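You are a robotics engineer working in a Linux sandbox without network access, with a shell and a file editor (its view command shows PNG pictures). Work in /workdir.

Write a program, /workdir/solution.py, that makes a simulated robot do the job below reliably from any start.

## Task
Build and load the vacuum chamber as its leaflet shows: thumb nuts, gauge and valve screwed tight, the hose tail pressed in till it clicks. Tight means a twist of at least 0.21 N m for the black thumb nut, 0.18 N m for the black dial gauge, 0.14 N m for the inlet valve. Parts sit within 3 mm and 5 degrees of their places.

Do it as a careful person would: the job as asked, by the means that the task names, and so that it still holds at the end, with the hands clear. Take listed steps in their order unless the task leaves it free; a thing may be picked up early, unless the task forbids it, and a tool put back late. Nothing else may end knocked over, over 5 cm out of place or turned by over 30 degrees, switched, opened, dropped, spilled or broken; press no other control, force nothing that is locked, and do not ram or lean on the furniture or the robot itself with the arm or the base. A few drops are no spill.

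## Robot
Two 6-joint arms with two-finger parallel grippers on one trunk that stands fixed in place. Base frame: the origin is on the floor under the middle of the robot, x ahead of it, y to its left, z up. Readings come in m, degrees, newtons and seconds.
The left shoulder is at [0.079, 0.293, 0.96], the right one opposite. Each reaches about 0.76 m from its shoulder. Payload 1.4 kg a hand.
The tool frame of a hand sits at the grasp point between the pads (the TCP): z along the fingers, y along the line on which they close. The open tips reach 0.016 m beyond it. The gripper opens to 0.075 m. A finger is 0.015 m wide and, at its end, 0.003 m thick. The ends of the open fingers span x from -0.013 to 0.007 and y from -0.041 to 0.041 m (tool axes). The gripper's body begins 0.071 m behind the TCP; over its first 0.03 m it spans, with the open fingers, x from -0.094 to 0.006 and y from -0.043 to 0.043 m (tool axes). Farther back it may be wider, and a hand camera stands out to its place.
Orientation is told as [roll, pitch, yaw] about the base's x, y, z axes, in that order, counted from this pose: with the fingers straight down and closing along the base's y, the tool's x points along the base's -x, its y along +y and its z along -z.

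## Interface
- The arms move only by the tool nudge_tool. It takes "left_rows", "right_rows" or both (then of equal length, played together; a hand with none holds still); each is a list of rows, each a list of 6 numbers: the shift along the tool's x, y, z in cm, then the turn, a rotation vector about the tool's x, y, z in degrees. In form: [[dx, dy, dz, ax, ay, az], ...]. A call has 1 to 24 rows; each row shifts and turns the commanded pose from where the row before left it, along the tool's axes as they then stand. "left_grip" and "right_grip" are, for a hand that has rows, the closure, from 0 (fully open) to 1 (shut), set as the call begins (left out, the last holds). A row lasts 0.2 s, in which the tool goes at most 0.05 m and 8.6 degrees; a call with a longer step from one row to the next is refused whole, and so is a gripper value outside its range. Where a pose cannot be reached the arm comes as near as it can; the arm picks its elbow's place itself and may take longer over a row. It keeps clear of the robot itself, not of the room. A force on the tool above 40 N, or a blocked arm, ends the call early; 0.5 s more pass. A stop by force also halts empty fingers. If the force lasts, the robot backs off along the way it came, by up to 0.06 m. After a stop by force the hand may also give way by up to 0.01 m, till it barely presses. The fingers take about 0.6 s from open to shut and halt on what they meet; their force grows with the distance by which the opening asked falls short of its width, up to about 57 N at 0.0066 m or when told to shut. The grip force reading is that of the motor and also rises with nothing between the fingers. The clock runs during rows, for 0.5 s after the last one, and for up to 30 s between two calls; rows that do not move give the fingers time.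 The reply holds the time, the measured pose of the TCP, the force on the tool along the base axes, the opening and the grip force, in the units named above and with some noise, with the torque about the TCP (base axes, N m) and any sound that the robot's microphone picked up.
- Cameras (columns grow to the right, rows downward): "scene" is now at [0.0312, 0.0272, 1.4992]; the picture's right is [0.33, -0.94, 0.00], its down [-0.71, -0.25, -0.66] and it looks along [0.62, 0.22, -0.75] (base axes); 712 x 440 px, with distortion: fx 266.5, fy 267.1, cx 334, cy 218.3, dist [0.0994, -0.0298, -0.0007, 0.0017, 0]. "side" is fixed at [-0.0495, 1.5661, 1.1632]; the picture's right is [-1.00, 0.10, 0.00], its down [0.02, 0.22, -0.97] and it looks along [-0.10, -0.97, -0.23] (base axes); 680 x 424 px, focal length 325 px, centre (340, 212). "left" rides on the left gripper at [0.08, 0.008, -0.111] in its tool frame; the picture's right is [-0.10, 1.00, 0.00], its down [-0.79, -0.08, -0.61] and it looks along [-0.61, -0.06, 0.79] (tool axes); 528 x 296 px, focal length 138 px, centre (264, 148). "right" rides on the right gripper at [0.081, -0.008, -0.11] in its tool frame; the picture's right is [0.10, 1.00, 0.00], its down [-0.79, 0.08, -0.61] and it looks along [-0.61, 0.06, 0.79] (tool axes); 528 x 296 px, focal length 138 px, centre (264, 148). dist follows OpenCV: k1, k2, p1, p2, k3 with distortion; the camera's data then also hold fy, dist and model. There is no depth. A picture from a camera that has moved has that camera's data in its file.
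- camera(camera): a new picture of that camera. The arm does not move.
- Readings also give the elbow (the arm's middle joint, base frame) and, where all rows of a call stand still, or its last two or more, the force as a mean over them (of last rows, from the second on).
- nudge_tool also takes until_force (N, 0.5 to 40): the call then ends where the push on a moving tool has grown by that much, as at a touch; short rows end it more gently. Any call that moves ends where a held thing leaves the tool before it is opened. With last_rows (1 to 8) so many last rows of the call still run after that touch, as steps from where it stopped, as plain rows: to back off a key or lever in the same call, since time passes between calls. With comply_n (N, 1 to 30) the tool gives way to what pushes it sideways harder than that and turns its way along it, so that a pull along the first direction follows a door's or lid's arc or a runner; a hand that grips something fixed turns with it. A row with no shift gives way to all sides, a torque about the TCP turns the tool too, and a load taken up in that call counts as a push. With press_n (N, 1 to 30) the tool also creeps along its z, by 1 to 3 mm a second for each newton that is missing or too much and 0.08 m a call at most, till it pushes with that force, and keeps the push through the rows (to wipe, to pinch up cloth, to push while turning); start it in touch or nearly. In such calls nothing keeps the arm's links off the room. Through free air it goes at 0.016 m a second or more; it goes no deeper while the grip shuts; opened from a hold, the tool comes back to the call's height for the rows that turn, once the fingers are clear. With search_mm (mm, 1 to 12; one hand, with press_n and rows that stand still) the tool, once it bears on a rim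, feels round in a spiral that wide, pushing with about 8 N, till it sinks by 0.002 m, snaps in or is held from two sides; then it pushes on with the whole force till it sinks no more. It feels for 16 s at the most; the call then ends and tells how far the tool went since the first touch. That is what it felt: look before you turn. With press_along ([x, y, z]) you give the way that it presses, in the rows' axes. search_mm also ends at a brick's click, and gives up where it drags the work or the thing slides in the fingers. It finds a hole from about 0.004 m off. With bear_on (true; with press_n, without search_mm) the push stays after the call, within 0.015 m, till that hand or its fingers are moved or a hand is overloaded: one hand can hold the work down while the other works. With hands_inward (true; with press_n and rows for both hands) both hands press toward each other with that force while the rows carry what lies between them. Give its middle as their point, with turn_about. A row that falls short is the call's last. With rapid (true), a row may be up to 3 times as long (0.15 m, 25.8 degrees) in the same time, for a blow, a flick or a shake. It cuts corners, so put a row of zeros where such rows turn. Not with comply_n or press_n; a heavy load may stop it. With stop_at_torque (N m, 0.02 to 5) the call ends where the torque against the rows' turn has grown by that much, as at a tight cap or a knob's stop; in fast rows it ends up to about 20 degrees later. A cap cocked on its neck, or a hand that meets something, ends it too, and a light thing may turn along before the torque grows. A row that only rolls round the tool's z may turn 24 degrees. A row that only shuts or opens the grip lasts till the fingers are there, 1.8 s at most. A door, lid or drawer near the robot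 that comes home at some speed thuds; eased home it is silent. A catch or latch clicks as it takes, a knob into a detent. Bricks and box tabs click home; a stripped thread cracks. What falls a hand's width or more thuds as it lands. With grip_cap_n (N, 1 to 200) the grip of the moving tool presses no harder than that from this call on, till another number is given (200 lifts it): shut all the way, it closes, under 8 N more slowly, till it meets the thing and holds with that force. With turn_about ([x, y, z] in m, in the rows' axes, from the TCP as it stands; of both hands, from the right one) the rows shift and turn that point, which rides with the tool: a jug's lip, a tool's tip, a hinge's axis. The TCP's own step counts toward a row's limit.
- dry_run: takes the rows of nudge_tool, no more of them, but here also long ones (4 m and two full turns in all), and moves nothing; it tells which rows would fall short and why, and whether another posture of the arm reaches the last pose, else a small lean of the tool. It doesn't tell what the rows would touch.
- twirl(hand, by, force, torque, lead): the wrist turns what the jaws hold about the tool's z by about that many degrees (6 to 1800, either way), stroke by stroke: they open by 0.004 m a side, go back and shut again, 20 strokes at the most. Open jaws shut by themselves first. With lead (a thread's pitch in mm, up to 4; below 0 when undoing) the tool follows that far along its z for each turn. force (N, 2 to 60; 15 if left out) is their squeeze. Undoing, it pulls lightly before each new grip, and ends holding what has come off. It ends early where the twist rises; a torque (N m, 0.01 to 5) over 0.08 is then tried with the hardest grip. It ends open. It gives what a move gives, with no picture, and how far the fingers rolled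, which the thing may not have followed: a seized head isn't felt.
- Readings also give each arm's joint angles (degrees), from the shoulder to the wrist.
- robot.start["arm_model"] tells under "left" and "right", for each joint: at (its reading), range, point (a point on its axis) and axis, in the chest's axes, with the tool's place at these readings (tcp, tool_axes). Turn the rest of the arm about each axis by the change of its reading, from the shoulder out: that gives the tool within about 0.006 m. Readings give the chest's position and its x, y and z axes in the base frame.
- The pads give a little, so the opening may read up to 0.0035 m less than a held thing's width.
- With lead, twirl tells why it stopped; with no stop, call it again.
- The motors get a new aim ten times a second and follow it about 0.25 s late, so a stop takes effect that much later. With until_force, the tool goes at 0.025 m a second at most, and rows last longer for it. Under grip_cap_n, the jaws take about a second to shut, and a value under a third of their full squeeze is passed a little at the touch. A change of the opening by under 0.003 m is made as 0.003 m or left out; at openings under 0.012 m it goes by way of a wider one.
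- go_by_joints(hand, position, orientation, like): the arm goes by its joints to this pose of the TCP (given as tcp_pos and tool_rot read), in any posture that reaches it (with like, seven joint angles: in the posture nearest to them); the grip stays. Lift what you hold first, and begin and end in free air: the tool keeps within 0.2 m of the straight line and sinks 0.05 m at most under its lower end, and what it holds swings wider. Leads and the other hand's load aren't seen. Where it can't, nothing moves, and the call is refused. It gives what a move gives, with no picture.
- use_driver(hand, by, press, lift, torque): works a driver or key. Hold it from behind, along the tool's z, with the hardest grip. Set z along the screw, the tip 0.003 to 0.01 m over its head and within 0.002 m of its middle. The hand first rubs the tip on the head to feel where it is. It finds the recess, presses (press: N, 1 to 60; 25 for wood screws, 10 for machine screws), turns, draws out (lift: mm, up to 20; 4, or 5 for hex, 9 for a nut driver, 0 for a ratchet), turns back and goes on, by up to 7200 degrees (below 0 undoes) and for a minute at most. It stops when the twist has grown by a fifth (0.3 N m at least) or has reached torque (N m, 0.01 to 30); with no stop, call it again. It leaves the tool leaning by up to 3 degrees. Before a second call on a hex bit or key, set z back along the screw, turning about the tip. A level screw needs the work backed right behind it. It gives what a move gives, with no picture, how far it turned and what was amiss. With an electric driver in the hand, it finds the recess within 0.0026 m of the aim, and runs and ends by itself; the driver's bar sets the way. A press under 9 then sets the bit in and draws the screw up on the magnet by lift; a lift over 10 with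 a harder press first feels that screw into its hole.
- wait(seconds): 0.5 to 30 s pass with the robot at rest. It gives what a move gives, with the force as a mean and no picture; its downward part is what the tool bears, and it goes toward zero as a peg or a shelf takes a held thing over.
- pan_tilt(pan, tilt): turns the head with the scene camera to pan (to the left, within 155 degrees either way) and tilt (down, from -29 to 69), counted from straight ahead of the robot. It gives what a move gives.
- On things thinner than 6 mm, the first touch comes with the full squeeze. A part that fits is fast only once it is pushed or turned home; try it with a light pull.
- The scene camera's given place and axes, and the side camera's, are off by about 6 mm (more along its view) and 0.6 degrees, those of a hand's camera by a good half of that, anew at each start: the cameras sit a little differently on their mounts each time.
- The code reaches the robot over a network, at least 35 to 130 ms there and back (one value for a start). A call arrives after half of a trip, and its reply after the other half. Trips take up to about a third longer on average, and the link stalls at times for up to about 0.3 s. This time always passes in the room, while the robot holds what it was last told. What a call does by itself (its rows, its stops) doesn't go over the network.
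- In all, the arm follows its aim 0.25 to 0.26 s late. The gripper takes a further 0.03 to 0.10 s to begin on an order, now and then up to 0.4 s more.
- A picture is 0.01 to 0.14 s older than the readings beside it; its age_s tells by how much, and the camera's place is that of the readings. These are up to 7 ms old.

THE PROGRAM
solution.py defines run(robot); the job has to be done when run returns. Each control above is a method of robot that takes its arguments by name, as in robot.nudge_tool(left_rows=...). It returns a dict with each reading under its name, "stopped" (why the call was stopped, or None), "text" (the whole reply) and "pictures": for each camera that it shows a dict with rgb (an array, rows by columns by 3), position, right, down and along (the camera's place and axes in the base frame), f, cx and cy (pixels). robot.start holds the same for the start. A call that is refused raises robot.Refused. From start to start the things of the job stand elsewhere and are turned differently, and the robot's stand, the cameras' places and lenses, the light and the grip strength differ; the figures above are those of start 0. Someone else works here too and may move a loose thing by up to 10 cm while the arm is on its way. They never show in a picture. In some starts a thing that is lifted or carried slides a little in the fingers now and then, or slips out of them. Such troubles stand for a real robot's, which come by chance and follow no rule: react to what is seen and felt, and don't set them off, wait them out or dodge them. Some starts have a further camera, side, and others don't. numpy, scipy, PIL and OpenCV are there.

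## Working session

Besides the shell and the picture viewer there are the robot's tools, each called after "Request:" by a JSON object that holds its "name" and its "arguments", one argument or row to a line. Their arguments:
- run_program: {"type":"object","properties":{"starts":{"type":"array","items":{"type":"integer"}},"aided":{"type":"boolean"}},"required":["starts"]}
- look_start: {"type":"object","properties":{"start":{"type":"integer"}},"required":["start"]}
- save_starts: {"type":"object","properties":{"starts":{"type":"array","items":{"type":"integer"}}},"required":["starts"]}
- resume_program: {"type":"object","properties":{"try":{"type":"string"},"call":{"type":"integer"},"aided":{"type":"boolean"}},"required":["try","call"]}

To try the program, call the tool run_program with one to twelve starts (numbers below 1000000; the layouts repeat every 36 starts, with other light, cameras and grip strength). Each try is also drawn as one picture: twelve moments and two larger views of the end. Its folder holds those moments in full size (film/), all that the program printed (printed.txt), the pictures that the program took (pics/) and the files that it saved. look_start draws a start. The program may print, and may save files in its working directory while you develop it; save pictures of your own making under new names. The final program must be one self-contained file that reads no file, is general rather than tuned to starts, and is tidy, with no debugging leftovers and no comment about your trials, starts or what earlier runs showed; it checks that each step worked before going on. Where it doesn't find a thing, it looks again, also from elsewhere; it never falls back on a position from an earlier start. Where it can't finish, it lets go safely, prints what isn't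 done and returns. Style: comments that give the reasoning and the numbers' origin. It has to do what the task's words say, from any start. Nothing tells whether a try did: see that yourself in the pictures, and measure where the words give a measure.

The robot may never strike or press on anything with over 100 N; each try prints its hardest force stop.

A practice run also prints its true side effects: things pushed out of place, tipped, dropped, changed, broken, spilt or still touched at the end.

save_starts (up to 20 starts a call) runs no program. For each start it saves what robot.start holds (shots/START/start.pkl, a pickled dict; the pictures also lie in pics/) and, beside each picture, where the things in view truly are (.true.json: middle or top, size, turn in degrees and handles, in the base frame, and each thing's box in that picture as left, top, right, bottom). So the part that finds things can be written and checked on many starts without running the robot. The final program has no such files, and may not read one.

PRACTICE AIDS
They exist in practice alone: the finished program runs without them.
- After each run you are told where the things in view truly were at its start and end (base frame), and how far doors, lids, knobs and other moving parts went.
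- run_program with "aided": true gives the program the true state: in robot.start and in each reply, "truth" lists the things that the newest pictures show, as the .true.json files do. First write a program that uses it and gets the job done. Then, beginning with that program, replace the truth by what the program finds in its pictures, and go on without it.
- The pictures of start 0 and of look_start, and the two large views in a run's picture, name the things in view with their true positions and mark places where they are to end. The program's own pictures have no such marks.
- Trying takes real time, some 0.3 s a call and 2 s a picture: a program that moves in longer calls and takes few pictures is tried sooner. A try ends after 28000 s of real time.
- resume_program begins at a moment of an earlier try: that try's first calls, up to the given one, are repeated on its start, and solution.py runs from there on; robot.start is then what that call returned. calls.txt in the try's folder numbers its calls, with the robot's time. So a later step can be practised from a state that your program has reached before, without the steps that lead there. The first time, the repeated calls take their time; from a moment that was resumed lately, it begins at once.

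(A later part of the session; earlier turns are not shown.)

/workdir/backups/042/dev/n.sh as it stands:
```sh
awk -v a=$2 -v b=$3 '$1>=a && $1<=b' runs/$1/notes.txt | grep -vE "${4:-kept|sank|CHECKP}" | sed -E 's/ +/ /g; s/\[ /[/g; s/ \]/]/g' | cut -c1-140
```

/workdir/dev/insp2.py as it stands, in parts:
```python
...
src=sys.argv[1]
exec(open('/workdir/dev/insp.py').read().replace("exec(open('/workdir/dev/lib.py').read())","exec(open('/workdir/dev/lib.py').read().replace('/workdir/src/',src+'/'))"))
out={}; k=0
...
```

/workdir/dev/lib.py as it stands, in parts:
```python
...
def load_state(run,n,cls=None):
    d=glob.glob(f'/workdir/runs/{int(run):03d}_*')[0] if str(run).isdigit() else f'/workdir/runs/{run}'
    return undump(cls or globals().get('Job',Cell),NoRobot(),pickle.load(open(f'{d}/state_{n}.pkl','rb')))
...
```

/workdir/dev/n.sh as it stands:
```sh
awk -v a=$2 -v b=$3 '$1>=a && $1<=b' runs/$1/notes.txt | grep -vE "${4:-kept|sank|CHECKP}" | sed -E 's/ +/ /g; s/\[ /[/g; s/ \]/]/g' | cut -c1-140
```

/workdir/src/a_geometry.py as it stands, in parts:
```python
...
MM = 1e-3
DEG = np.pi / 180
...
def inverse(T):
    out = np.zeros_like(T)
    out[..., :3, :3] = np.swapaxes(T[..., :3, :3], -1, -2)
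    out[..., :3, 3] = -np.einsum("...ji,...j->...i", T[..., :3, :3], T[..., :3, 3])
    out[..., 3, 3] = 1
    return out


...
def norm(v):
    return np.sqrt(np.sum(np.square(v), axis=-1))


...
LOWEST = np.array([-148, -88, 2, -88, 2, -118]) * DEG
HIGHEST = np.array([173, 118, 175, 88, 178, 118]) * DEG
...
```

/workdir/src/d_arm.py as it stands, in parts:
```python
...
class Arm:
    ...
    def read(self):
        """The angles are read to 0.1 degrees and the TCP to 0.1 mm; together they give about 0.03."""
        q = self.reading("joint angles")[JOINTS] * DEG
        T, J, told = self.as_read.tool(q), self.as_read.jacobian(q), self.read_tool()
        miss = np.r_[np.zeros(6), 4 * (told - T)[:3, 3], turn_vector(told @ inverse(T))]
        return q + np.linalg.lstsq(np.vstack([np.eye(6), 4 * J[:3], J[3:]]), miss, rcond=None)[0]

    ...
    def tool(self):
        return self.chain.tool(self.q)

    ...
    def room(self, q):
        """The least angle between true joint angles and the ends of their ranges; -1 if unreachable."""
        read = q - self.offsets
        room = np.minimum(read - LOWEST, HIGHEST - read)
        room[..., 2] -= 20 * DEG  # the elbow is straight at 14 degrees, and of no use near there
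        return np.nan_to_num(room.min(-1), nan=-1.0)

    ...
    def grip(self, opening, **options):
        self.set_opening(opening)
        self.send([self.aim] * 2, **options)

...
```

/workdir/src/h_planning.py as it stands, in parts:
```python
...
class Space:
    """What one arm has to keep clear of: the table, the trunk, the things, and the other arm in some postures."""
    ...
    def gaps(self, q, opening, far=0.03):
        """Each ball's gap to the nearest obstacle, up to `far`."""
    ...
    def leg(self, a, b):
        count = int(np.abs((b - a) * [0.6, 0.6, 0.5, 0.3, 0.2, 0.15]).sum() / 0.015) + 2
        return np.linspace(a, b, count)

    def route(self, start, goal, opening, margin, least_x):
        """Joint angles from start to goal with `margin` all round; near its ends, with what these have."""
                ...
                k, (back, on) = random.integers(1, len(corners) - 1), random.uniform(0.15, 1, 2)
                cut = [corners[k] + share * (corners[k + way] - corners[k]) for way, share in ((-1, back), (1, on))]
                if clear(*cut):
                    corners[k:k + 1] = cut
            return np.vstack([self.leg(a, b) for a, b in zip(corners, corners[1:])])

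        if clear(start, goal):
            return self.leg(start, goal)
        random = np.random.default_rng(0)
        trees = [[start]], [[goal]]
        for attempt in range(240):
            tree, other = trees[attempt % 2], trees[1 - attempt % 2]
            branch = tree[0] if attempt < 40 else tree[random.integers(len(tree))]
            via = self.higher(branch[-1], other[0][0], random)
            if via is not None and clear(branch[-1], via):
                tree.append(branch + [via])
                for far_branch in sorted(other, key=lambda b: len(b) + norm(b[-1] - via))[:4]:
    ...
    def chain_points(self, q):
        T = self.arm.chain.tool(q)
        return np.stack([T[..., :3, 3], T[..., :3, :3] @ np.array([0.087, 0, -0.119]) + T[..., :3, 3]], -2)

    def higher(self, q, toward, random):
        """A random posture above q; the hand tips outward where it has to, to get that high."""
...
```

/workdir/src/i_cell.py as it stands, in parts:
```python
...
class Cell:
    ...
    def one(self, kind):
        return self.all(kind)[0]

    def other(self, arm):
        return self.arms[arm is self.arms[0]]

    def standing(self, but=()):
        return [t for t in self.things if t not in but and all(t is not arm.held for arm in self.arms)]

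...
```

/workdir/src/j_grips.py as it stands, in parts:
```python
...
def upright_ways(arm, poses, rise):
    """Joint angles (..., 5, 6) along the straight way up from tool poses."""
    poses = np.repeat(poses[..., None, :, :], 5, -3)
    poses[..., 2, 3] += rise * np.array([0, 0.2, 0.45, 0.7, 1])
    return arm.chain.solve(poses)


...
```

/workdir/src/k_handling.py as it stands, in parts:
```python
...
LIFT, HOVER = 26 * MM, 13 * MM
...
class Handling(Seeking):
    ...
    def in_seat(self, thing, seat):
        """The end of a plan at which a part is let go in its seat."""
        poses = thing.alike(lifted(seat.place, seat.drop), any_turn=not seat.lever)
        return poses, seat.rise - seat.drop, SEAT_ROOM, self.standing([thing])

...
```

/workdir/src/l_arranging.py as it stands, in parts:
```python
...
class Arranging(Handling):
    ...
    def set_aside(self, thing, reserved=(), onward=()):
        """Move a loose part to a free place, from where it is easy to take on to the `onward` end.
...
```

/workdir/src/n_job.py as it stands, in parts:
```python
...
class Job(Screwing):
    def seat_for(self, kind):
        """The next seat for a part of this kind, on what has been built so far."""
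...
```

```bash
cd /workdir && cat src/m_screwing.py src/n_job.py
```

```text
# ---------------------------------------------------------------------------
# Screwing and pressing. With the fingers upright the arms hardly reach the lid, so the
# hand stays leaned and circles the screw's axis, stroke by stroke.
# ---------------------------------------------------------------------------

TURNS = np.arange(-270, 271, 5) * DEG  # of the hand about a screw, counted from facing away from the shoulder
QUICK, SLOW = 16 * DEG, 7.5 * DEG  # per row
# N m. Turning freely, the joints' friction reads 0 to 0.11; so a reading this much over "tight" proves it.
SURE_TWIST, AIMED_TWIST = 0.16, 0.20


class Thread:
    """How a kind of part is screwed: the twist that makes it tight (N m) and how that grows on its seat (N m a
    degree), pitch and way from where the thread takes it to just over its seat (mm), its pinch, the opening to
    swing back with (mm), and the turn after which its faces repeat (degrees; 0 for round)."""

    def __init__(self, tight, growth, pitch, way, pinch, opening, faces=0):
        self.tight, self.growth, self.pinch, self.faces = tight, growth / DEG, pinch, faces * DEG
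        self.pitch, self.way, self.opening = pitch * MM / (2 * np.pi), way * MM, opening * MM


THREADS = {"nut": Thread(0.21, 0.007, 1.25, 7.1, (30, 4, 15), 52),
           "valve": Thread(0.14, 0.014, 1.3, 3.5, (19, 32, 43.7), 42),
           "gauge": Thread(0.18, 0.022, 1.3, 3.5, (22, 36, 52), 74, 90)}
RUNNING_SQUEEZE = 16  # N
BEAR_DOWN = pushing(-EZ, -EZ)


class Crank:
    """One arm's grip on an upright screw, and the range of turns that it can hold it at."""

    def __init__(self, arm, at, grip, space, opening):
        self.arm, self.grip, self.at, self.lead, self.squeeze = arm, grip, at.copy(), np.zeros(3), 0
        out = at[:2] - arm.chain.root[:2]
        angles = np.arctan2(out[1], out[0]) + TURNS - yaw_of(grip.T @ pose(FINGERS_DOWN))
        q = np.stack([self.joints(angles), self.joints(angles, LIFT * EZ)])
        able = arm.room(q).min(0) > 5 * DEG
        able[able] = space.clearance(q[0, able], opening) > 2 * MM
        runs = [list(run) for good, run in itertools.groupby(range(len(angles)), lambda k: able[k]) if good]
        run = max(runs, key=lambda run: len(run) - 0.01 * abs(TURNS[run].mean()), default=[0])
        self.low, self.high = angles[run[0]], angles[run[-1]]
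        self.span = self.high - self.low

    def joints(self, angles, shift=0.0):
        poses = np.tile(np.eye(4), (len(angles), 1, 1))
        poses[:, :3, :3], poses[:, :3, 3] = about(2, np.asarray(angles)), self.at + shift
        return self.arm.chain.solve(poses @ self.grip.T)

    @property
    def angle(self):
        middle = (self.low + self.high) / 2
        return middle + wrapped(yaw_of(self.arm.tool @ inverse(self.grip.T)) - middle)

    @property
    def point(self):
        return inverse(self.grip.T)[:3, 3]

    @property
    def off_axis(self):
        return apply(self.arm.tool, self.point) - self.at

    def swing(self, to, shift, step, **options):
        """Circle the axis to an angle, `step` a row, and end `shift` from it."""
        count = int(max(abs(to - self.angle) / step, norm(shift - self.off_axis) / (4 * MM))) + 2
        speed = np.minimum(np.minimum(np.arange(count) + 1, count - np.arange(count)), 2.0)
        share = np.cumsum(speed) / speed.sum()
        path = self.joints(self.angle + share * (to - self.angle), self.off_axis + np.outer(share, shift - self.off_axis))
        if np.isnan(path).any():
            raise Failed(f"out of the {self.arm.side} arm's reach")
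        self.arm.follow(path, at=self.point, rapid=True, **options)

    def swing_back(self, to, opening):
        """With open fingers. Each swing ends off the axis by much the same, so the next one is led by that."""
        self.arm.set_opening(opening)
        self.swing(to, self.lead, QUICK, wait=True)
        self.lead, self.squeeze = np.clip(self.lead - 0.6 * self.off_axis, -5 * MM, 5 * MM), 0
        self.centre(to)

    def centre(self, angle):
        lead = np.zeros(3)
        for _ in range(5):
            note("     off", self.off_axis * 1000, (self.angle - angle) / DEG)  #dev
            if norm(self.off_axis[:2]) > 4.5 * MM:
                self.swing(angle, lead, SLOW)
                lead = lead - 0.6 * self.off_axis
            elif abs(self.off_axis[2]) > 4 * MM:
                self.arm.swing_to(self.arm.tool[2, 3] - self.off_axis[2])
            else:
                return
        raise Failed(f"the {self.arm.side} hand does not get round the screw")


class Screwing(Arranging):
    def best_crank(self, thing):
        thread, things = THREADS[thing.kind], self.standing([thing])
        cranks = [Crank(arm, thing.T[:3, 3], Grip((0, 0), 90 * DEG, lean, *thread.pinch), Space(arm, things), thread.opening)
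                  for arm in self.arms for lean in LEANS[1:]]
        crank = max(cranks, key=lambda crank: min(crank.span, 200 * DEG) - abs(crank.grip.lean - 20 * DEG))
        if crank.span < max(thread.faces + 10 * DEG, 25 * DEG):
            raise Failed(f"neither hand can turn the {thing.kind}")
        return crank

    def start_angle(self, crank, thing):
        """The farthest back that the fingers can take a screw."""
        faces = THREADS[thing.kind].faces
        return crank.high - ((crank.high - yaw_of(thing.T)) % faces if faces else 0)

    def take_up(self, thing):
        """Bring the open fingers of the better hand round a screw."""
        crank, thread = self.best_crank(thing), THREADS[thing.kind]
        arm, angles = crank.arm, np.linspace(crank.low, crank.high, 7)
        note("CRANK", thing.kind, arm.side, crank.span / DEG, crank.grip.lean / DEG)  #dev
        self.make_room(arm, np.vstack([crank.joints(angles), crank.joints(angles, LIFT * EZ)]))
        arm.set_opening(thread.opening)
        self.go(arm, crank.joints([self.start_angle(crank, thing)], LIFT * EZ)[0])
        view = self.look(arm)
        correction = self.anchored(view, self.one("base"))
        yaws = np.arange(-24, 25, 8) * DEG if thread.faces else [0]
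        fit = max((self.fit([view], thing, (0.5, 0.5, 2, 0.5, 0.5, 5), thing.T @ flat(yaw=yaw)) for yaw in yaws),
                  key=lambda fit: fit.match - 0.3 * abs(yaw_of(fit.T @ inverse(thing.T))))
        note("  screw", (fit.T[:3, 3] - thing.T[:3, 3]) * 1000, turn_vector(fit.T @ inverse(thing.T)) / DEG, fit.match, fit.seen)  #dev
        if fit.match > 0.25 * thing.plainness:  # else the grip will tell whether it is there
            thing.T = flat(*thing.T[:3, 3], yaw_of(fit.T))
        crank.at = apply(inverse(correction), thing.T[:3, 3])
        crank.swing(self.start_angle(crank, thing), np.zeros(3), SLOW)
        crank.centre(self.start_angle(crank, thing))
        return crank

    def turn_by(self, crank, thing, angle, squeeze, step):
        """Turn a screw in by up to this angle, with a new grip if need be; returns the twist read at the end."""
        thread, arm = THREADS[thing.kind], crank.arm
        if crank.angle - crank.low < min(angle, 20 * DEG):
            crank.swing_back(self.start_angle(crank, thing), thread.opening)
        start, closing = crank.angle, squeeze != crank.squeeze
        angle, crank.squeeze = min(angle, start - crank.low), squeeze
        sink = np.clip(thing.slack, 0, thread.pitch * angle)
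        if closing and not arm.at_ease:
            arm.rest()
        arm.set_opening(0)
        try:
            crank.swing(start - angle, crank.off_axis * [1, 1, 0] - sink * EZ, step, push=BEAR_DOWN, wait=closing,
                        hold=2 if step == SLOW else 0, grip_cap_n=squeeze)
        finally:
            thing.T = lifted(thing.T, -sink) @ flat(yaw=crank.angle - start)
            thing.slack -= thread.pitch * (start - crank.angle)
            crank.at[2] -= sink
        note("   turned", thing.kind, (thread.way - thing.slack) / thread.pitch / DEG, "lag", (angle - start + crank.angle) / DEG, "Mz", arm.reading("moment")[2], "F", arm.reading("contact_force"), "off", crank.off_axis * 1000, arm.opening * 1000)  #dev
        if arm.opening < crank.grip.width - 5 * MM or norm(crank.off_axis[:2]) > 12 * MM:
            raise Failed(f"the fingers have slipped off the {thing.kind}")
        if thread.faces:  # its faces lie against the pads
            thing.T = nearest_turn(flat(*thing.T[:3, 3], crank.angle), thing.T, round(2 * np.pi / thread.faces))
        return arm.reading("moment")[2]

    def screw(self, thing, tighten=True):
        """Run a screw down with a grip that would slip before the thread strips, then tighten it in short steps.

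        Returns how far it was turned.
        """
        thread, crank, slack = THREADS[thing.kind], self.take_up(thing), thing.slack
        while thing.slack > thread.pitch * 20 * DEG:
            self.turn_by(crank, thing, thing.slack / thread.pitch, RUNNING_SQUEEZE, QUICK)
        while tighten:
            if thing.slack < -thread.way - 3 * MM:  # it may not have followed the light grip at all
                raise Failed(f"the {thing.kind} turns without getting tight")
            angle = np.clip((thread.tight + AIMED_TWIST - thing.twist) / thread.growth, 8 * DEG, 50 * DEG)
            thing.twist = self.turn_by(crank, thing, angle, FULL_SQUEEZE, SLOW)
            tighten = thing.twist < thread.tight + SURE_TWIST
        crank.arm.rest()
        crank.arm.grip(thread.opening)
        crank.arm.rise(LIFT)
        return (slack - thing.slack) / thread.pitch

    def press_home(self, tail):
        """Press the hose tail, which stands in the valve, harder and harder till it clicks."""
        poses, *rest = self.on_table(tail)
        plan = best_plan(self.arms, tail, [(self.random.permutation(poses)[:12], *rest)])  # each try differs
        if not plan.arm:
            raise Failed("neither hand can press the hose tail")
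        arm, point = plan.arm, (self.reach_for(plan, tail, side_room=6 * MM) @ inverse(plan.grip.T))[:3, 3]
        self.close_on(arm, tail, plan.grip)
        read, clicked = arm.read(), self.link.heard()
        for force in range(14, 51, 6):
            arm.bear(read, point, -force * EZ)
            clicked = self.link.heard("click", "snap")
            note("   press", force, (arm.chain.tool(arm.read()) - arm.chain.tool(read))[:3, 3] * 1000, arm.reading("contact_force"), arm.opening * 1000)  #dev
            if clicked or norm(arm.reading("contact_force")) > 32:  # the robot stops at 40 N
                break
        arm.bear(read, point, 0 * EZ)
        fast = clicked or self.stands_pull(arm, tail)
        arm.rest()
        arm.grip(20 * MM)
        arm.rise(LIFT + 10 * MM)
        if not fast:
            raise Failed("the hose tail does not click in")

    def stands_pull(self, arm, tail):
        """Pull with so light a grip that the fingers slide up a tail that is fast; a loose one comes along."""
        other = self.other(arm)
        eyes = [arm] + [other] * self.watch(other, apply(tail.T, tail.corners), arm.tool @ arm.mount)
        arm.rest()
        arm.grip(16 * MM)
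        arm.grip(0, grip_cap_n=2)
        arm.rise(8 * MM)
        views = [self.look(hand) for hand in eyes]
        for view in views:
            self.anchored(view, self.one("base"))
        home = self.one("valve").T @ pose(at=VALVE_TOP * MM * EZ)
        fit = max((self.fit(views, tail, (1, 1, 1, 2, 2, 1), lifted(home, by * MM), (2, 1.5, 1.5)) for by in range(0, 15, 2)),
                  key=lambda fit: fit.match)
        note("   pulled", (fit.T - home)[:3, 3] * 1000, fit.match)  #dev
        return fit.T[2, 3] - home[2, 3] < 2 * MM


# ---------------------------------------------------------------------------
# The job, in the leaflet's order.
# ---------------------------------------------------------------------------

ORDER = (["black gasket", "cradle"] + ["blank"] * 3 + ["sinker", "tube", "red gasket", "lid"] + ["washer"] * 3
         + ["nut"] * 3 + ["ring"] * 2 + ["valve", "gauge", "tail"])
TROUBLES = Failed, ValueError, IndexError  # the last two: a reckoning that has no answer, as for an empty picture
TAIL_CATCH = 2.5 * MM  # over its seat, the hose tail stands on its catch


class Job(Screwing):
    def seat_for(self, kind):
        """The next seat for a part of this kind, on what has been built so far."""
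        base, done = self.one("base"), sum(thing.fitted for thing in self.all(kind))
        if kind == "blank":  # the far pocket first: the hand then has no blank to reach over
            cradle = self.one("cradle")
            taken = [blank.T[:3, 3] for blank in self.all(kind) if blank.fitted]
            pockets = {x: apply(cradle.T, x * MM * EX) for x in POCKETS}
            x = max((x for x, at in pockets.items() if all(norm(at - other) > 12 * MM for other in taken)),
                    key=lambda x: reach_to(self.arms[1], pockets[x]))
            away = sum((unit((pockets[x] - at) * [1, 1, 0]) for at in taken if norm(pockets[x] - at) < 36 * MM), 0 * EX)
            return Seat(cradle, (x, 0, 4), entry=16, rise=105, play=0.55, lever=10, aside=5.5 * away)
        if kind in ("washer", "nut"):
            rod = Thing("rod", base.T @ pose(at=np.r_[RODS[2 - done], ROD_TOP] * MM))
            down, drop = (23, 4.5) if kind == "washer" else (21, 9.5)
            return Seat(rod, (0, 0, -down), entry=down, rise=45, play=0.45, drop=drop)
        if kind in ("ring", *PORTS):
            port = Thing("port", self.one("lid").T @ pose(at=np.r_[PORTS.get(kind) or [*PORTS.values()][done], 16] * MM))
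            if kind == "ring":
                return Seat(port, (0, 0, -RECESS), entry=3.3, rise=30, play=1, drop=3.3)
            return Seat(port, (0, 0, 2.7 if kind == "valve" else 2.1), entry=11, rise=35, play=0.5, drop=5)
        if kind == "tube":
            return Seat(base, (0, 0, 16.8), entry=9.5, rise=155, play=2.2, passes=self.one("sinker"))
        if kind == "red gasket":
            return Seat(self.one("tube"), (0, 0, 104), entry=6, rise=50, play=1)
        if kind == "tail":
            return Seat(self.one("valve"), (0, 0, VALVE_TOP), entry=12, rise=35, play=0.5, drop=4.5)
        return {"black gasket": Seat(base, (0, 0, FLOOR), entry=13.6, rise=160, play=2, drop=15.5),
                "cradle": Seat(base, (0, 0, FLOOR), entry=8, rise=40, play=1, lever=35),
                "sinker": Seat(base, (0, 0, 90.8), entry=6, rise=30, play=1, lever=30),
                "lid": Seat(base, (0, 0, 131), entry=29, rise=45, play=0.5, lever=74)}[kind]

    # ----- mishaps

    def persist(self, thing, action, attempts=9):
        """Do something with a part; after a mishap, put things right and try again."""
        mishap = None
        for attempt in range(attempts):
            try:
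                if mishap:
                    self.recover(thing, mishap, attempt)
                return action()
            except TROUBLES as failure:
                note("FAILED", failure if isinstance(failure, Failed) else "BUG " + traceback.format_exc())  #dev
                checkpoint(self, "failed " + thing.kind)  #dev
                print(f"Trouble with the {thing.kind}: {failure}.")
                mishap = failure
        raise mishap

    def withdraw(self, arm):
        """Open a hand that has lost its part, and lift the hand clear of the work."""
        arm.realign()
        arm.rest()
        if arm.held and not arm.holds:
            thing, T, arm.held = arm.held, arm.part, None
            fell_back = norm((T - thing.taken_from[0])[:2, 3]) < 12 * MM
            thing.T, thing.on_tray = thing.taken_from if fell_back else (T, False)
        if not arm.held and arm.closure == 1:
            arm.grip(arm.opening + 10 * MM)
        middles, radii = arm_balls(arm, arm.q, arm.opening)
        over = norm((middles - self.one("base").T[:3, 3])[:, :2]) < BASE_RADIUS
        lack = np.max(TABLE + np.where(over, ROD_TOP + 20, 50) * MM - middles[:, 2] + radii)
        if lack > 0 or Space(arm, self.standing()).clearance(arm.q, arm.opening) < 10 * MM:
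            arm.rise(max(lack, LIFT))

    def recover(self, thing, mishap, attempt):
        for arm in self.arms:
            self.withdraw(arm)
        arm = self.holder(thing)
        if isinstance(mishap, Missing):
            if arm and mishap.thing.fitted:  # that may have to be built in anew
                self.lay_by(arm)
            self.locate(mishap.thing)
        elif not arm and (attempt % 2 == 0 or not thing.fitted):
            self.locate(thing)
        elif arm and arm.grasp.rough and attempt % 2 == 0:  # it may not lie in the fingers as it seemed to
            self.lay_by(arm)
            self.locate(thing)
        elif arm and thing.kind not in STEMMED and attempt % (4 if thing.size[2] < 4 * MM else 2) == 0:
            self.lay_by(arm)  # for a new grip; a thin part is hard to take up again

    def holder(self, thing):
        return next((arm for arm in self.arms if arm.held is thing), None)

    # ----- the steps

    def loading_cost(self, site):
        """How tight it would be between the rods, for the cradle and the blanks, with the base at a site."""
        trial, cost = copy.copy(self), 0
        trial.things = [Thing("base", pose(self.one("base").T[:3, :3], site))]
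        for kind in ORDER[1:5]:
            seat = trial.seat_for(kind)
            part, arm = Thing(kind, seat.place), self.nearer_arm(self.one(kind))
            cost += min(best_plan([arm], part, [trial.in_seat(part, seat)]).cost, 8)
            trial.things.append(part)
            part.fitted = True
        return cost / 2

    def bring_base_near(self):
        base = self.one("base")
        sites = [(cost + self.loading_cost(site) + 20 * self.homeless(site), site)
                 for cost, site in itertools.islice(self.sites(), 12)]
        sites = sorted(sites, key=lambda site: site[0])[:5]
        site = min(sites, key=lambda site: site[0] + np.clip(self.drag_plan(site[1]).cost, 15, 75) / 12)[1]
        note("SITE", site)  #dev
        for _ in range(3):
            self.clear_way(site)
            if norm(site - base.T[:3, 3]) > 15 * MM:
                self.drag_base(site)
        self.measure_base()

    def fetch(self, thing, seat):
        """Take a part with a grip that also suits its seat; where there is none, set it aside first."""
        for moves in range(6):
            plan = best_plan(self.arms, thing, [self.on_table(thing), self.in_seat(thing, seat)])
            # The cradle's thin wall is a poor hold, and a toppled part that stands well is better righted first.
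            poor = plan.arm and thing.kind in ("cradle", "sinker", "nut") and (plan.grip.rough or plan.grip.width < 5 * MM)
            if plan.arm and (not poor or moves > 3):
                note("PLAN", thing.kind, plan.arm.side, plan.cost, plan.grip.lean / DEG, plan.grip.width * 1000)  #dev
                self.take(plan, thing)
                checkpoint(self, "took " + thing.kind)  #dev
                return plan.arm
            self.set_aside(thing, onward=[self.in_seat(thing, seat)])
        raise Failed(f"no way to bring the {thing.kind} to its place")

    def install(self, thing):
        seat = self.seat_for(thing.kind)
        if seat.passes and not seat.passes.fitted:
            self.add(seat.passes.kind)
        slack = THREADS[thing.kind].way if thing.kind in THREADS else TAIL_CATCH * (thing.kind == "tail")
        home = thing.home = nearest_turn(lifted(seat.place, slack), thing.T, thing.symmetry if seat.lever else 0)
        if (not self.holder(thing) and norm((thing.T - home)[:3, 3]) < 2.5 * MM
                and norm(turn_vector(thing.T @ inverse(home))) < 5 * MM / thing.size.max()):
            thing.T, thing.slack, thing.fitted = home, slack, True  # it has slipped from the fingers into its place
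            return
        arm = self.holder(thing) or self.fetch(thing, seat)
        self.carry(arm, seat)
        self.set_in(arm, seat)
        self.link.heard()
        self.let_go(arm, seat.facing(lifted(seat.place, slack), arm), max(seat.rise - seat.drop, 0.03), SEAT_ROOM)
        thing.slack, thing.fitted, fell = slack, True, self.link.heard("thud")
        if thing.kind == "ring":
            seen, views = self.centre_ring(thing, arm), []
        else:
            views = [self.look(hand) for hand in seat.eyes]
            for view in views:
                with contextlib.suppress(Missing):
                    self.anchored(view, self.one("base"))
            # A washer hardly shows against the lid; that it slid down its rod has to do.
            seen = thing.kind == "washer" or (not fell and self.sits(thing, views))
        if not seen:
            self.locate(thing)
        checkpoint(self, "done " + thing.kind)  #dev
        if not thing.fitted:
            raise Failed(f"the {thing.kind} has not stayed in its place")
        self.mind_tube(views)

    def mind_tube(self, views):
        """The tube stands as high as the hands travel, so it is sought at once if it is seen to be gone."""
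        tube = self.one("tube")
        fits = (self.fit([view], tube, (5, 5, 3, 0.3, 0.3, 0.1), reaches=(3, 2, 1.5)) for view in views)
        if not tube.fitted and max((fit.match for fit in fits if fit.seen > 0.6), default=1) < 0.16:
            self.locate(tube)

    def build_in(self, thing, tighten=True):
        """Bring a part to its place unless it is there, and make it fast; returns how far a screw was turned."""
        if not thing.fitted:
            self.install(thing)
        if thing.kind == "tail":
            self.press_home(thing)
        return self.screw(thing, tighten) if thing.kind in THREADS else 0

    def tighten_nuts(self):
        """Put the last nut on and go round, till each has held its twist since any was turned."""
        nuts, firm = sorted(self.all("nut"), key=lambda nut: nut.fitted), 0
        for nut in itertools.islice(itertools.cycle(nuts), 9):
            firm = 1 if self.persist(nut, lambda: self.build_in(nut)) > 45 * DEG else firm + 1
            if firm == len(nuts):
                return

    def add(self, kind):
        thing, *more = [thing for thing in self.all(kind) if not thing.fitted]
        if kind == "nut" and not more:
            self.tighten_nuts()
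        else:  # the first nuts are only run down, so that the lid closes evenly
            self.persist(thing, lambda: self.build_in(thing, tighten=kind != "nut"))

    def steps(self):
        """What is to do, as (its name, the call that does it)."""
        return [("finding the parts", self.survey), ("base", lambda: self.persist(self.one("base"), self.bring_base_near))
                ] + [(kind, lambda kind=kind: self.add(kind)) for kind in ORDER]

    def finish(self):
        """Put down what a hand still holds, and take both hands clear."""
        for arm in self.arms:
            try:
                if self.all("base"):
                    self.withdraw(arm)
                if arm.held:
                    self.lay_by(arm)
                self.park(arm)
            except TROUBLES as failure:
                print(f"The {arm.side} hand is not clear: {failure}.")


def run(robot):
    job = Job(robot)
    steps = job.steps()
    try:
        while steps:
            steps[0][1]()
            steps.pop(0)
        print("The chamber is built and loaded.")
    except TROUBLES as failure:
        print(f"Stopped: {failure}. Not done: {', '.join(name for name, _ in steps)}.")
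    job.finish()
```

```bash
cd /workdir && cat dev/lib.py | head -80 && cat dev/epi2.py && bash dev/n.sh 046_start25 255 300 | cut -c1-170 | head -50
```

```text
"""dev: loads src/*.py into one namespace and adds offline helpers"""
import glob, pickle, sys, os, json
sys.path.insert(0,'/workdir/dev')
for _f in sorted(glob.glob('/workdir/src/*.py')): exec(compile(open(_f).read(),_f,'exec'))
from mont import mont
np.set_printoptions(precision=3,suppress=True,linewidth=170)
def read_tool(s,h): return pose(Rotation.from_euler('xyz',s[h+'_tool_rot'],degrees=True).as_matrix()@FINGERS_DOWN,s[h+'_tcp_pos'])
def draw(v,items,scale=3,boxsize=None,centre=None,masked=True,rot=False,col=(255,0,255)):
    im=cv2.resize(v.rgb,None,fx=scale,fy=scale,interpolation=cv2.INTER_CUBIC); U=[np.zeros((0,2))]
    for m,T in items:
        o=Outline(v,m,T,[i for i in items if i[0] is not m and not isinstance(i[0][0],Wire)],masked); U.append(o.at)
        for u in (o.at+.5)*scale-.5: cv2.circle(im,(int(round(u[0])),int(round(u[1]))),0 if scale<4 else 1,col,-1)
    if boxsize is not None:
        U=np.vstack(U); c=v.project(np.array(centre)) if centre is not None else (U.min(0)+U.max(0))/2 if len(U) else v.middle
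        bw,bh=(boxsize,boxsize) if np.isscalar(boxsize) else boxsize
        x0=int(np.clip(c[0]*scale-bw/2,0,im.shape[1]-bw)); y0=int(np.clip(c[1]*scale-bh/2,0,im.shape[0]-bh)); im=im[y0:y0+bh,x0:x0+bw]
    return np.ascontiguousarray(im[::-1,::-1] if rot else im)
def shape_fit(views,poses,make,P,free,reach=1.5,iters=4,spread=(1,1,1,.2,.2,.2),masked=True,others=(),quiet=False):
    """shape parameters (mm) and one pose per view, each held toward its start"""
    P0=list(poses); W=np.diag(1/(np.array(spread)*np.repeat([MM,DEG],3))**2)
    for it in range(iters):
        nf=len(free); H=np.zeros((nf,nf)); bb=np.zeros(nf); st=[]; ss=0;sw=0
        for v,To,Tp in zip(views,poses,P0):
            mk=(lambda P: make(P,v)) if make.__code__.co_argcount==2 else make
            o=Outline(v,mk(P),To,others,masked); eye=inverse(o.to_camera)[:3,3]; Js=[]
            if len(o.at)<6: st.append((np.zeros((6,6)),np.zeros((6,nf)),np.zeros(6))); continue
            for k in free:
                X2=np.vstack([c for s in mk({**P,k:P[k]+1e-4}) for c in s.curves(eye)])[:,:3]
                Js.append(((o.pixels(X2[o.shown])-o.at)*o.normals).sum(1)/1e-4 if len(X2)==len(o.shown) else np.zeros(len(o.at)))
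            Js=np.stack(Js,1); d,w=o.measure(reach); w=o.weights*w/(1+(d/(reach*.5))**2)**2/.25; J=o.jacobian(); back=inverse(To)@Tp
            A=np.linalg.inv(J.T@(J*w[:,None])+W); B=J.T@(Js*w[:,None]); c=J.T@(w*d)+W@np.r_[back[:3,3],turn_vector(back)]
            H+=Js.T@(Js*w[:,None])-B.T@A@B; bb+=Js.T@(w*d)-B.T@A@c; st.append((A,B,c)); ss+=(w*d*d).sum(); sw+=w.sum()
        x=np.linalg.solve(H+np.eye(nf)*.3,bb)
        P={**P,**{k:P[k]+dx for k,dx in zip(free,x)}}; poses=[To@nudged(A@(c-B@x)) for To,(A,B,c) in zip(poses,st)]
    if not quiet: print({k:round(float(P[k]),2) for k in free},'rms',round(np.sqrt(ss/sw),3))
    return P,poses
def ortho(V,To,z,ext,res=.25,centre=(0,0),mode='median',hide=None):
    xs=np.arange(-ext,ext,res)+res/2; X=np.stack(np.meshgrid(xs+centre[0],-xs+centre[1]),-1); X=np.dstack([X,np.full(X.shape[:2],z)])*MM; out=[]
    for k,v in enumerate(V):
        T=To[k] if isinstance(To,list) else To
        uv=v.project(apply(T,X)); im=sample(v.rgb,uv).astype(np.float32); im[~v.usable(uv)]=np.nan; out.append(im)
    import warnings; warnings.simplefilter('ignore')
    return np.nan_to_num((np.nanmedian if mode=='median' else np.nanmean)(out,0)).clip(0,255).astype(np.uint8)
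def ticks(im,x0,y1,res,step=10):
    h,w=im.shape[:2]; im=np.ascontiguousarray(im)
    for x in np.arange(np.ceil(x0/step)*step,x0+w*res,step): u=int((x-x0)/res); cv2.line(im,(u,0),(u,8),(255,0,255)); cv2.putText(im,f'{x:.0f}',(u-8,20),0,.35,(255,0,255))
    for y in np.arange(np.floor(y1/step)*step,y1-h*res,-step): u=int((y1-y)/res); cv2.line(im,(0,u),(8,u),(255,0,255)); cv2.putText(im,f'{y:.0f}',(10,u+4),0,.35,(255,0,255))
    return im
class FakeLink:
    def __init__(s,start): s.readings=dict(start); s.pic=None
    def call(s,name,**k): return {'pictures':s.pic}
def replay(run,start=None):
    """arms and views of a logged run"""
    L=pickle.load(open(f'/workdir/runs/{run}/log.pkl','rb'))
    st=L[0]['start'] if 'start' in L[0] else pickle.load(open(f'/workdir/shots/{start}/start.pkl','rb'))
    link=FakeLink(st); arms={h:Arm(link,h) for h in ('left','right')}; V=[]
    for i,l in enumerate(L):
        if l['name']=='camera':
            c=l['args']['camera']; link.readings.update(l['state']); link.pic=l['pics']
            V.append(arms[c].look() if c in arms else View(l['pics'][c])); V[-1].index=i; V[-1].state=l['state']
    return L,arms,V
def load1():
    """start 1 close-ups (009) and base views (006), bundle adjusted"""
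    L,arms,V=replay('009_start1',1); L6,_,V6=replay('006_start1',1)
    cal,P,P6=pickle.load(open('/workdir/runs/009_start1/cal.pkl','rb'))
    for h in arms: arms[h].offsets,arms[h].mount=cal[h]
    for v,T in zip(V+V6,P+P6): v.T=T
    return arms,V,V6
def sideview(v,T,xr,zr,res=.25,y=0,step=None):
    """picture resampled on the plane y=const of frame T (mm)"""
    xs=np.arange(xr[0],xr[1],res)+res/2; zs=np.arange(zr[1],zr[0],-res)-res/2
    X,Z=np.meshgrid(xs,zs); P=np.dstack([X,0*X+y,Z])*MM
    uv=v.project(apply(T,P)); im=sample(v.rgb,uv); im[~v.usable(uv)]=0
    return ticks(im,xr[0],zr[1],res,step or (10 if res<.6 else 50))
def facing(v,x,y,z=.74):
    """frame at (x,y,z) whose -y points to the camera"""
    d=np.array([x,y])-v.T[:2,3]; return flat(x,y,z,np.arctan2(d[1],d[0])-np.pi/2)
def top(V,T,z,ext,res=.25,centre=(0,0),mode='median'): return ticks(ortho(V,T,z,ext,res,centre,mode),centre[0]-ext,centre[1]+ext,res)
def show(ims,cols,scale=1,out='/tmp/m.png'): mont([np.ascontiguousarray(i) for i in ims],cols,scale,rot=False,out=out)
def nearest(V,p,n,margin=12):
exec(open('/workdir/dev/epi.py').read().split("if sys.argv")[0])
merit=[]
def note(*a):
    if a[0]=='  sightings': merit.append(a[1])
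for k,e in enumerate(pickle.load(open('/workdir/dev/epi.pkl','rb'))):
    if k%2!=int(sys.argv[1]) or e['true'] is None: continue
    run=e['run']; L=load_log(run); c,t,V=setup(run,L,e['ins'][0],e['s'],e['kind'],e['place'])
    c.first_views=[]
    for n,T,g in e['first']:
        v=view_at(L,c,n); v.T=T; c.first_views.append(v)
    for x,(kind,T) in zip(c.things,e['first_T']):
        if x.kind==kind and x.kind!='nut' and np.allclose(x.first_T,x.T): x.first_T=T
    for view, gone in itertools.product(c.first_views, c.things):
        if norm((gone.T - gone.first_T)[:3, 3]) > 20 * MM: view.cover(apply(inverse(view.T) @ gone.first_T, gone.corners), 3)
    outs=(e['outs']+e['outs'][-1:]*4)[:4]
    c.lookouts=lambda:(view_at(L,c,n) for n in outs); res=[]; merit.clear(); t0=time.time()
    for j,p in enumerate(c.sightings(t,e['place'],V)):
        res.append(round(norm((p-e['true'])[:2])*1000))
        if res[-1]<25+t.size.max()*500: break
        if j+1<len(e['ins']): V+=[view_at(L,c,q) for q in [q for q,cam in cams(L) if q<=e['ins'][j+1] and cam!='s'][-2:]]
    print(run,e['kind'],e['ins'][0],'old tries',len(e['ins'])-1,'moved',round(norm((e['place']-e['true'])[:2])*1000),'z',e['true'][2],'->',res,np.round(merit,2),round(time.time()-t0),flush=True)
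 255 jogged [1.9 1.72 0.] [0.6 0.91 0.]
 256 jogged [0.6 0.91 0.] [0.42 -0.2 0.]
 257 at grasp [-0.82 -0.4 -0.77] [0.5 -0.11 -1.11]
 258 opening 29.70 17.8
 260 held [0.27 -0.04 0.31] [-0.31 1.44 -0.02] 1.00 0.20 0.56 29.70
 268 watch 3.86 False [-39.29 94.58 175.94]
 271 watch 3.74 False [-5.81 -132.67 150.58]
 274 inspected cradle [470.12 279.96 740.] 0.94 [471.1 289.4 778.5] yaw -91.4 tilt 90.3
 274 ASIDE cradle left 2.23 4.62 -12.00 [471.1 289.4 778.5] yaw -91.4 tilt 90.3 [465.9 280. 757.6] yaw 0.0 tilt 28.0
 274 no way left 0.02
 274 no way left 0.02
 274 no way left 0.01
 274 FAILED no clear way for the left arm
 276 watch 5.19 True [-7.41 -133.67 149.22]
 277 watch 4.09 False [-54.45 125.13 136.65]
 280 inspected cradle [470.86 279.44 740.] 0.82 [471.9 289.3 778.3] yaw -93.0 tilt 90.2
 280 ASIDE cradle left 2.21 4.43 -12.00 [471.9 289.3 778.3] yaw -93.0 tilt 90.2 [465.9 280. 757.6] yaw 0.0 tilt 28.0
 280 no way left 0.02
 280 no way left 0.02
 280 no way left 0.01
 280 FAILED no clear way for the left arm
 282 watch 4.04 False [-12.7 -141.11 136.79]
 285 watch 3.83 False [-90.04 75.8 159.02]
 288 inspected cradle [471.36 279.3 740.] 0.87 [469.7 290.4 779.1] yaw -92.0 tilt 90.8
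 288 ASIDE cradle left 2.25 4.59 -12.00 [469.7 290.4 779.1] yaw -92.0 tilt 90.8 [465.9 280. 757.6] yaw 0.0 tilt 28.0
 288 no way left 0.02
 288 no way left 0.02
 288 no way left 0.01
 288 FAILED no clear way for the left arm
 290 watch 3.93 True [-89.27 73.76 159.]
 291 watch 3.50 False [15.85 -123.9 171.49]
 294 inspected cradle [469.42 280.42 740.] 0.83 [469.3 289.7 779.6] yaw -91.7 tilt 90.6
 294 ASIDE cradle left 2.26 4.59 -12.00 [469.3 289.7 779.6] yaw -91.7 tilt 90.6 [465.9 280. 757.6] yaw 0.0 tilt 28.0
 294 no way left 0.02
 294 no way left 0.02
 294 no way left 0.01
 294 FAILED no clear way for the left arm
 296 watch 4.95 True [16.42 -124.34 171.01]
 297 watch 4.02 False [58.6 117.21 139.03]
 300 inspected cradle [469.11 279.66 740.] 0.58 [468.9 289.9 778.6] yaw -90.9 tilt 90.1
```

```bash
cd /workdir && cat > /tmp/b1.py <<'EOF'
exec(open('/workdir/dev/lib.py').read())
import time
c=load_state('046_start25',274)
t=c.one('cradle')
class Stop(Exception): pass
got={}
def take(plan,thing): got['plan']=plan; raise Stop
c.take=take
try: c.set_aside(t,onward=[c.in_seat(t,c.seat_for('cradle'))])
except Stop: pass
plan=got['plan']; arm=plan.arm
held_at=inverse(t.T)@plan.poses[0]@plan.grip.T
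way=upright_ways(arm,t.T@held_at,LIFT)
print('q',arm.q/DEG,'goal',way[-1]/DEG,'open',arm.opening,plan.grip.span)
print(arm.tool[:3,3],arm.chain.tool(way[-1]))
sp=Space(arm,c.standing(),c.other(arm))
g=sp.gaps(np.array([arm.q,way[-1]]),arm.opening); print(g.min(1),g.argmin(1))
for x in c.things: print(x.kind,x.T[:3,3]*1000,end='; ')
import types
for seed in range(4):
    src=open('/workdir/src/h_planning.py').read().replace('default_rng(0)',f'default_rng({seed})'); ns=dict(globals()); exec(src,ns)
    sp=ns['Space'](arm,c.standing(),c.other(arm)); t0=time.time(); p=sp.route(arm.q,way[-1],arm.opening,0.018,-np.inf); print(seed,p is not None,time.time()-t0)
r=np.random.default_rng(0)
for k in range(8):
    v=sp.higher(way[-1],arm.q,r); print(None if v is None else (v/DEG,arm.chain.tool(v)[:3,3]))
EOF
python /tmp/b1.py 2>&1 | cut -c1-900; grep -n "def solve" -A32 src/d_arm.py; grep -n "def room" -A8 src/d_arm.py
```

```text
ASIDE cradle left 2.23 4.57 -12.00 [471.1 289.4 778.5] yaw -91.4 tilt 90.3 [465.9 280.  757.6] yaw 0.0 tilt 28.0
q [ 12.08  39.51  82.12  56.76 125.86  95.28] goal [ 14.11  45.58  83.29  54.3  101.3  -76.83] open 0.0457 0.03
[0.49 0.27 0.86] [[ 0.02  1.    0.    0.47]
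 [ 0.98 -0.02  0.21  0.27]
 [ 0.21 -0.   -0.98  0.81]
 [ 0.    0.    0.    1.  ]]
[0.02 0.01] [13 36]
base [396.9  -16.49 740.6 ]; tray [ 349.68 -267.38  739.91]; lid [ 541.4  -208.12  751.98]; red gasket [549.12 397.1  740.3 ]; black gasket [396.9 -16.5 753.4]; cradle [471.06 289.44 778.53]; sinker [356.91 200.2  739.78]; tube [612.81 253.82 740.17]; nut [ 608.61 -300.02  740.  ]; nut [429.2  170.67 740.  ]; nut [290.94 121.26 740.  ]; washer [ 344.36 -155.48  766.2 ]; washer [ 347.01 -211.42  766.26]; washer [ 349.67 -267.36  766.31]; ring [ 352.32 -323.29  766.37]; ring [ 354.98 -379.23  766.43]; gauge [ 410.57 -158.35  757.82]; valve [ 413.32 -216.29  757.88]; tail [ 415.42 -260.54  757.93]; blank [ 417.4  -302.21  744.37]; blank [ 419.54 -347.15  744.41]; blank [ 421.67 -392.1   744.46]; clutter [ 349.68 -267.38  739.91]; battens [362.91 368.01 740.  ]; stand [ 541.4  -208.12  740.  ]; 0 False 2.580655813217163
1 False 2.6514408588409424
2 False 2.742486000061035
3 False 2.5379819869995117
(array([ 14.05,  40.01,  74.87,  68.29, 101.3 , -76.9 ]), array([0.47, 0.27, 0.89]))
(array([ 22.77,   9.56, 107.86,  67.44, 100.69, -68.02]), array([0.33, 0.26, 0.94]))
(array([ 16.43,  28.8 ,  96.72,  58.12, 101.16, -74.47]), array([0.41, 0.27, 0.87]))
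(array([ 18.37,  32.51,  80.44,  70.89, 103.67,  -8.92]), array([0.4 , 0.23, 0.92]))
(array([ 16.84,  28.  , 110.21,  54.21, 119.72, -10.95]), array([0.33, 0.31, 0.85]))
(array([ 17.16,  17.46,  88.55,  77.77, 101.11, -73.72]), array([0.38, 0.28, 0.98]))
(array([ 20.55,  23.47,  80.  ,  80.98, 100.87, -70.28]), array([0.4 , 0.25, 0.98]))
(array([ 15.19,  30.04,  89.8 ,  63.55, 101.23, -75.73]), array([0.43, 0.28, 0.9 ]))
103:    def room(self, q):
104-        """The least angle between true joint angles and the ends of their ranges; -1 if unreachable."""
105-        read = q - self.offsets
106-        room = np.minimum(read - LOWEST, HIGHEST - read)
107-        room[..., 2] -= 20 * DEG  # the elbow is straight at 14 degrees, and of no use near there
108-        return np.nan_to_num(room.min(-1), nan=-1.0)
109-
110-    def send(self, aims, **options):
111-        """Play joint aims as rows, split where a step is too long."""
```

```bash
cd /workdir && python - <<'EOF' 2>&1 | cut -c1-400
s=open('/tmp/b1.py').read().split("for x in c.things")[0]
exec(s)
np.set_printoptions(precision=1)
start,goal=arm.q,way[-1]; opening=arm.opening; margin=0.008
ends = sp.chain_points(np.array([start, goal])); at_ends = sp.gaps(np.array([start, goal]), opening) - 1.5 * MM
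def clear(a,b):
    path=sp.leg(a,b); points=sp.chain_points(path); gone=norm(points[:,None]-ends).max(-1)
    wanted=np.minimum((at_ends+0.15*gone[...,None]).min(1),margin); g=sp.gaps(path,opening); d=g-wanted
    i=np.unravel_index(d.argmin(),d.shape); return d.min()*1000,i,len(path),g[i]*1000
r=np.random.default_rng(0); A=[];B=[]
for k in range(5):
    v=sp.higher(goal,start,r); B.append(v); print('goal',clear(goal,v),arm.chain.tool(v)[:3,3]*1000)
for k in range(5):
    v=sp.higher(start,goal,r); A.append(v); print('start',None if v is None else (clear(start,v),arm.chain.tool(v)[:3,3]*1000))
for a in [start]+A:
    if a is not None: print([clear(a,b) for b in B[:3]])
print(LOWEST/DEG,HIGHEST/DEG,arm.room(start)/DEG)
EOF
```

```text
ASIDE cradle left 2.23 4.57 -12.00 [471.1 289.4 778.5] yaw -91.4 tilt 90.3 [465.9 280.  757.6] yaw 0.0 tilt 28.0
q [ 12.08  39.51  82.12  56.76 125.86  95.28] goal [ 14.11  45.58  83.29  54.3  101.3  -76.83] open 0.0457 0.03
[0.49 0.27 0.86] [[ 0.02  1.    0.    0.47]
 [ 0.98 -0.02  0.21  0.27]
 [ 0.21 -0.   -0.98  0.81]
 [ 0.    0.    0.    1.  ]]
[0.02 0.01] [13 36]
goal (np.float64(-1.537648079713518), (np.int64(4), np.int64(60)), 15, np.float64(6.4623519202864825)) [470.8 274.1 890.1]
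goal (np.float64(-9.856542181840574), (np.int64(5), np.int64(11)), 53, np.float64(-1.8565421818405736)) [329.4 261.9 936.7]
goal (np.float64(-11.110191163984053), (np.int64(5), np.int64(10)), 24, np.float64(-3.110191163984054)) [412.  272.8 874.1]
goal (np.float64(-9.624816778455296), (np.int64(4), np.int64(13)), 33, np.float64(-1.6248167784552963)) [398.7 235.  915.6]
goal (np.float64(-11.79605895643835), (np.int64(4), np.int64(19)), 47, np.float64(-3.7960589564383485)) [329.  312.  854.2]
start ((np.float64(15.005734131825863), (np.int64(0), np.int64(13)), 39, np.float64(23.005734131825864)), array([ 402.8,  273.9, 1020.3]))
start ((np.float64(15.005734131825863), (np.int64(0), np.int64(13)), 35, np.float64(23.005734131825864)), array([ 419.8,  245.6, 1021.9]))
start ((np.float64(15.005734131825863), (np.int64(0), np.int64(13)), 17, np.float64(23.005734131825864)), array([448.8, 274.3, 937.3]))
start ((np.float64(15.005734131825863), (np.int64(0), np.int64(13)), 32, np.float64(23.005734131825864)), array([ 539.6,  242.3, 1044.1]))
start ((np.float64(15.005734131825863), (np.int64(0), np.int64(13)), 28, np.float64(23.005734131825864)), array([ 537.2,  273.6, 1047.8]))
[(np.float64(15.005734131825863), (np.int64(0), np.int64(13)), 47, np.float64(23.005734131825864)), (np.float64(15.005734131825863), (np.int64(0), np.int64(13)), 83, np.float64(23.005734131825864)), (np.float64(15.005734131825863), (np.int64(0), np.int64(13)), 56, np.float64(23.005734131825864))]
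[(np.float64(22.0), (np.int64(0), np.int64(0)), 74, np.float64(30.0)), (np.float64(22.0), (np.int64(0), np.int64(0)), 55, np.float64(30.0)), (np.float64(22.0), (np.int64(0), np.int64(0)), 62, np.float64(30.0))]
[(np.float64(22.0), (np.int64(0), np.int64(0)), 69, np.float64(30.0)), (np.float64(22.0), (np.int64(0), np.int64(0)), 61, np.float64(30.0)), (np.float64(22.0), (np.int64(0), np.int64(0)), 66, np.float64(30.0))]
[(np.float64(22.0), (np.int64(0), np.int64(0)), 54, np.float64(30.0)), (np.float64(22.0), (np.int64(0), np.int64(0)), 68, np.float64(30.0)), (np.float64(22.0), (np.int64(0), np.int64(0)), 52, np.float64(30.0))]
[(np.float64(22.0), (np.int64(0), np.int64(0)), 59, np.float64(30.0)), (np.float64(22.0), (np.int64(0), np.int64(0)), 93, np.float64(30.0)), (np.float64(22.0), (np.int64(0), np.int64(0)), 73, np.float64(30.0))]
[(np.float64(22.0), (np.int64(0), np.int64(0)), 56, np.float64(30.0)), (np.float64(22.0), (np.int64(0), np.int64(0)), 87, np.float64(30.0)), (np.float64(22.0), (np.int64(0), np.int64(0)), 67, np.float64(30.0))]
[-148.  -88.    2.  -88.    2. -118.] [173. 118. 175.  88. 178. 118.] 25.10443205957395
```

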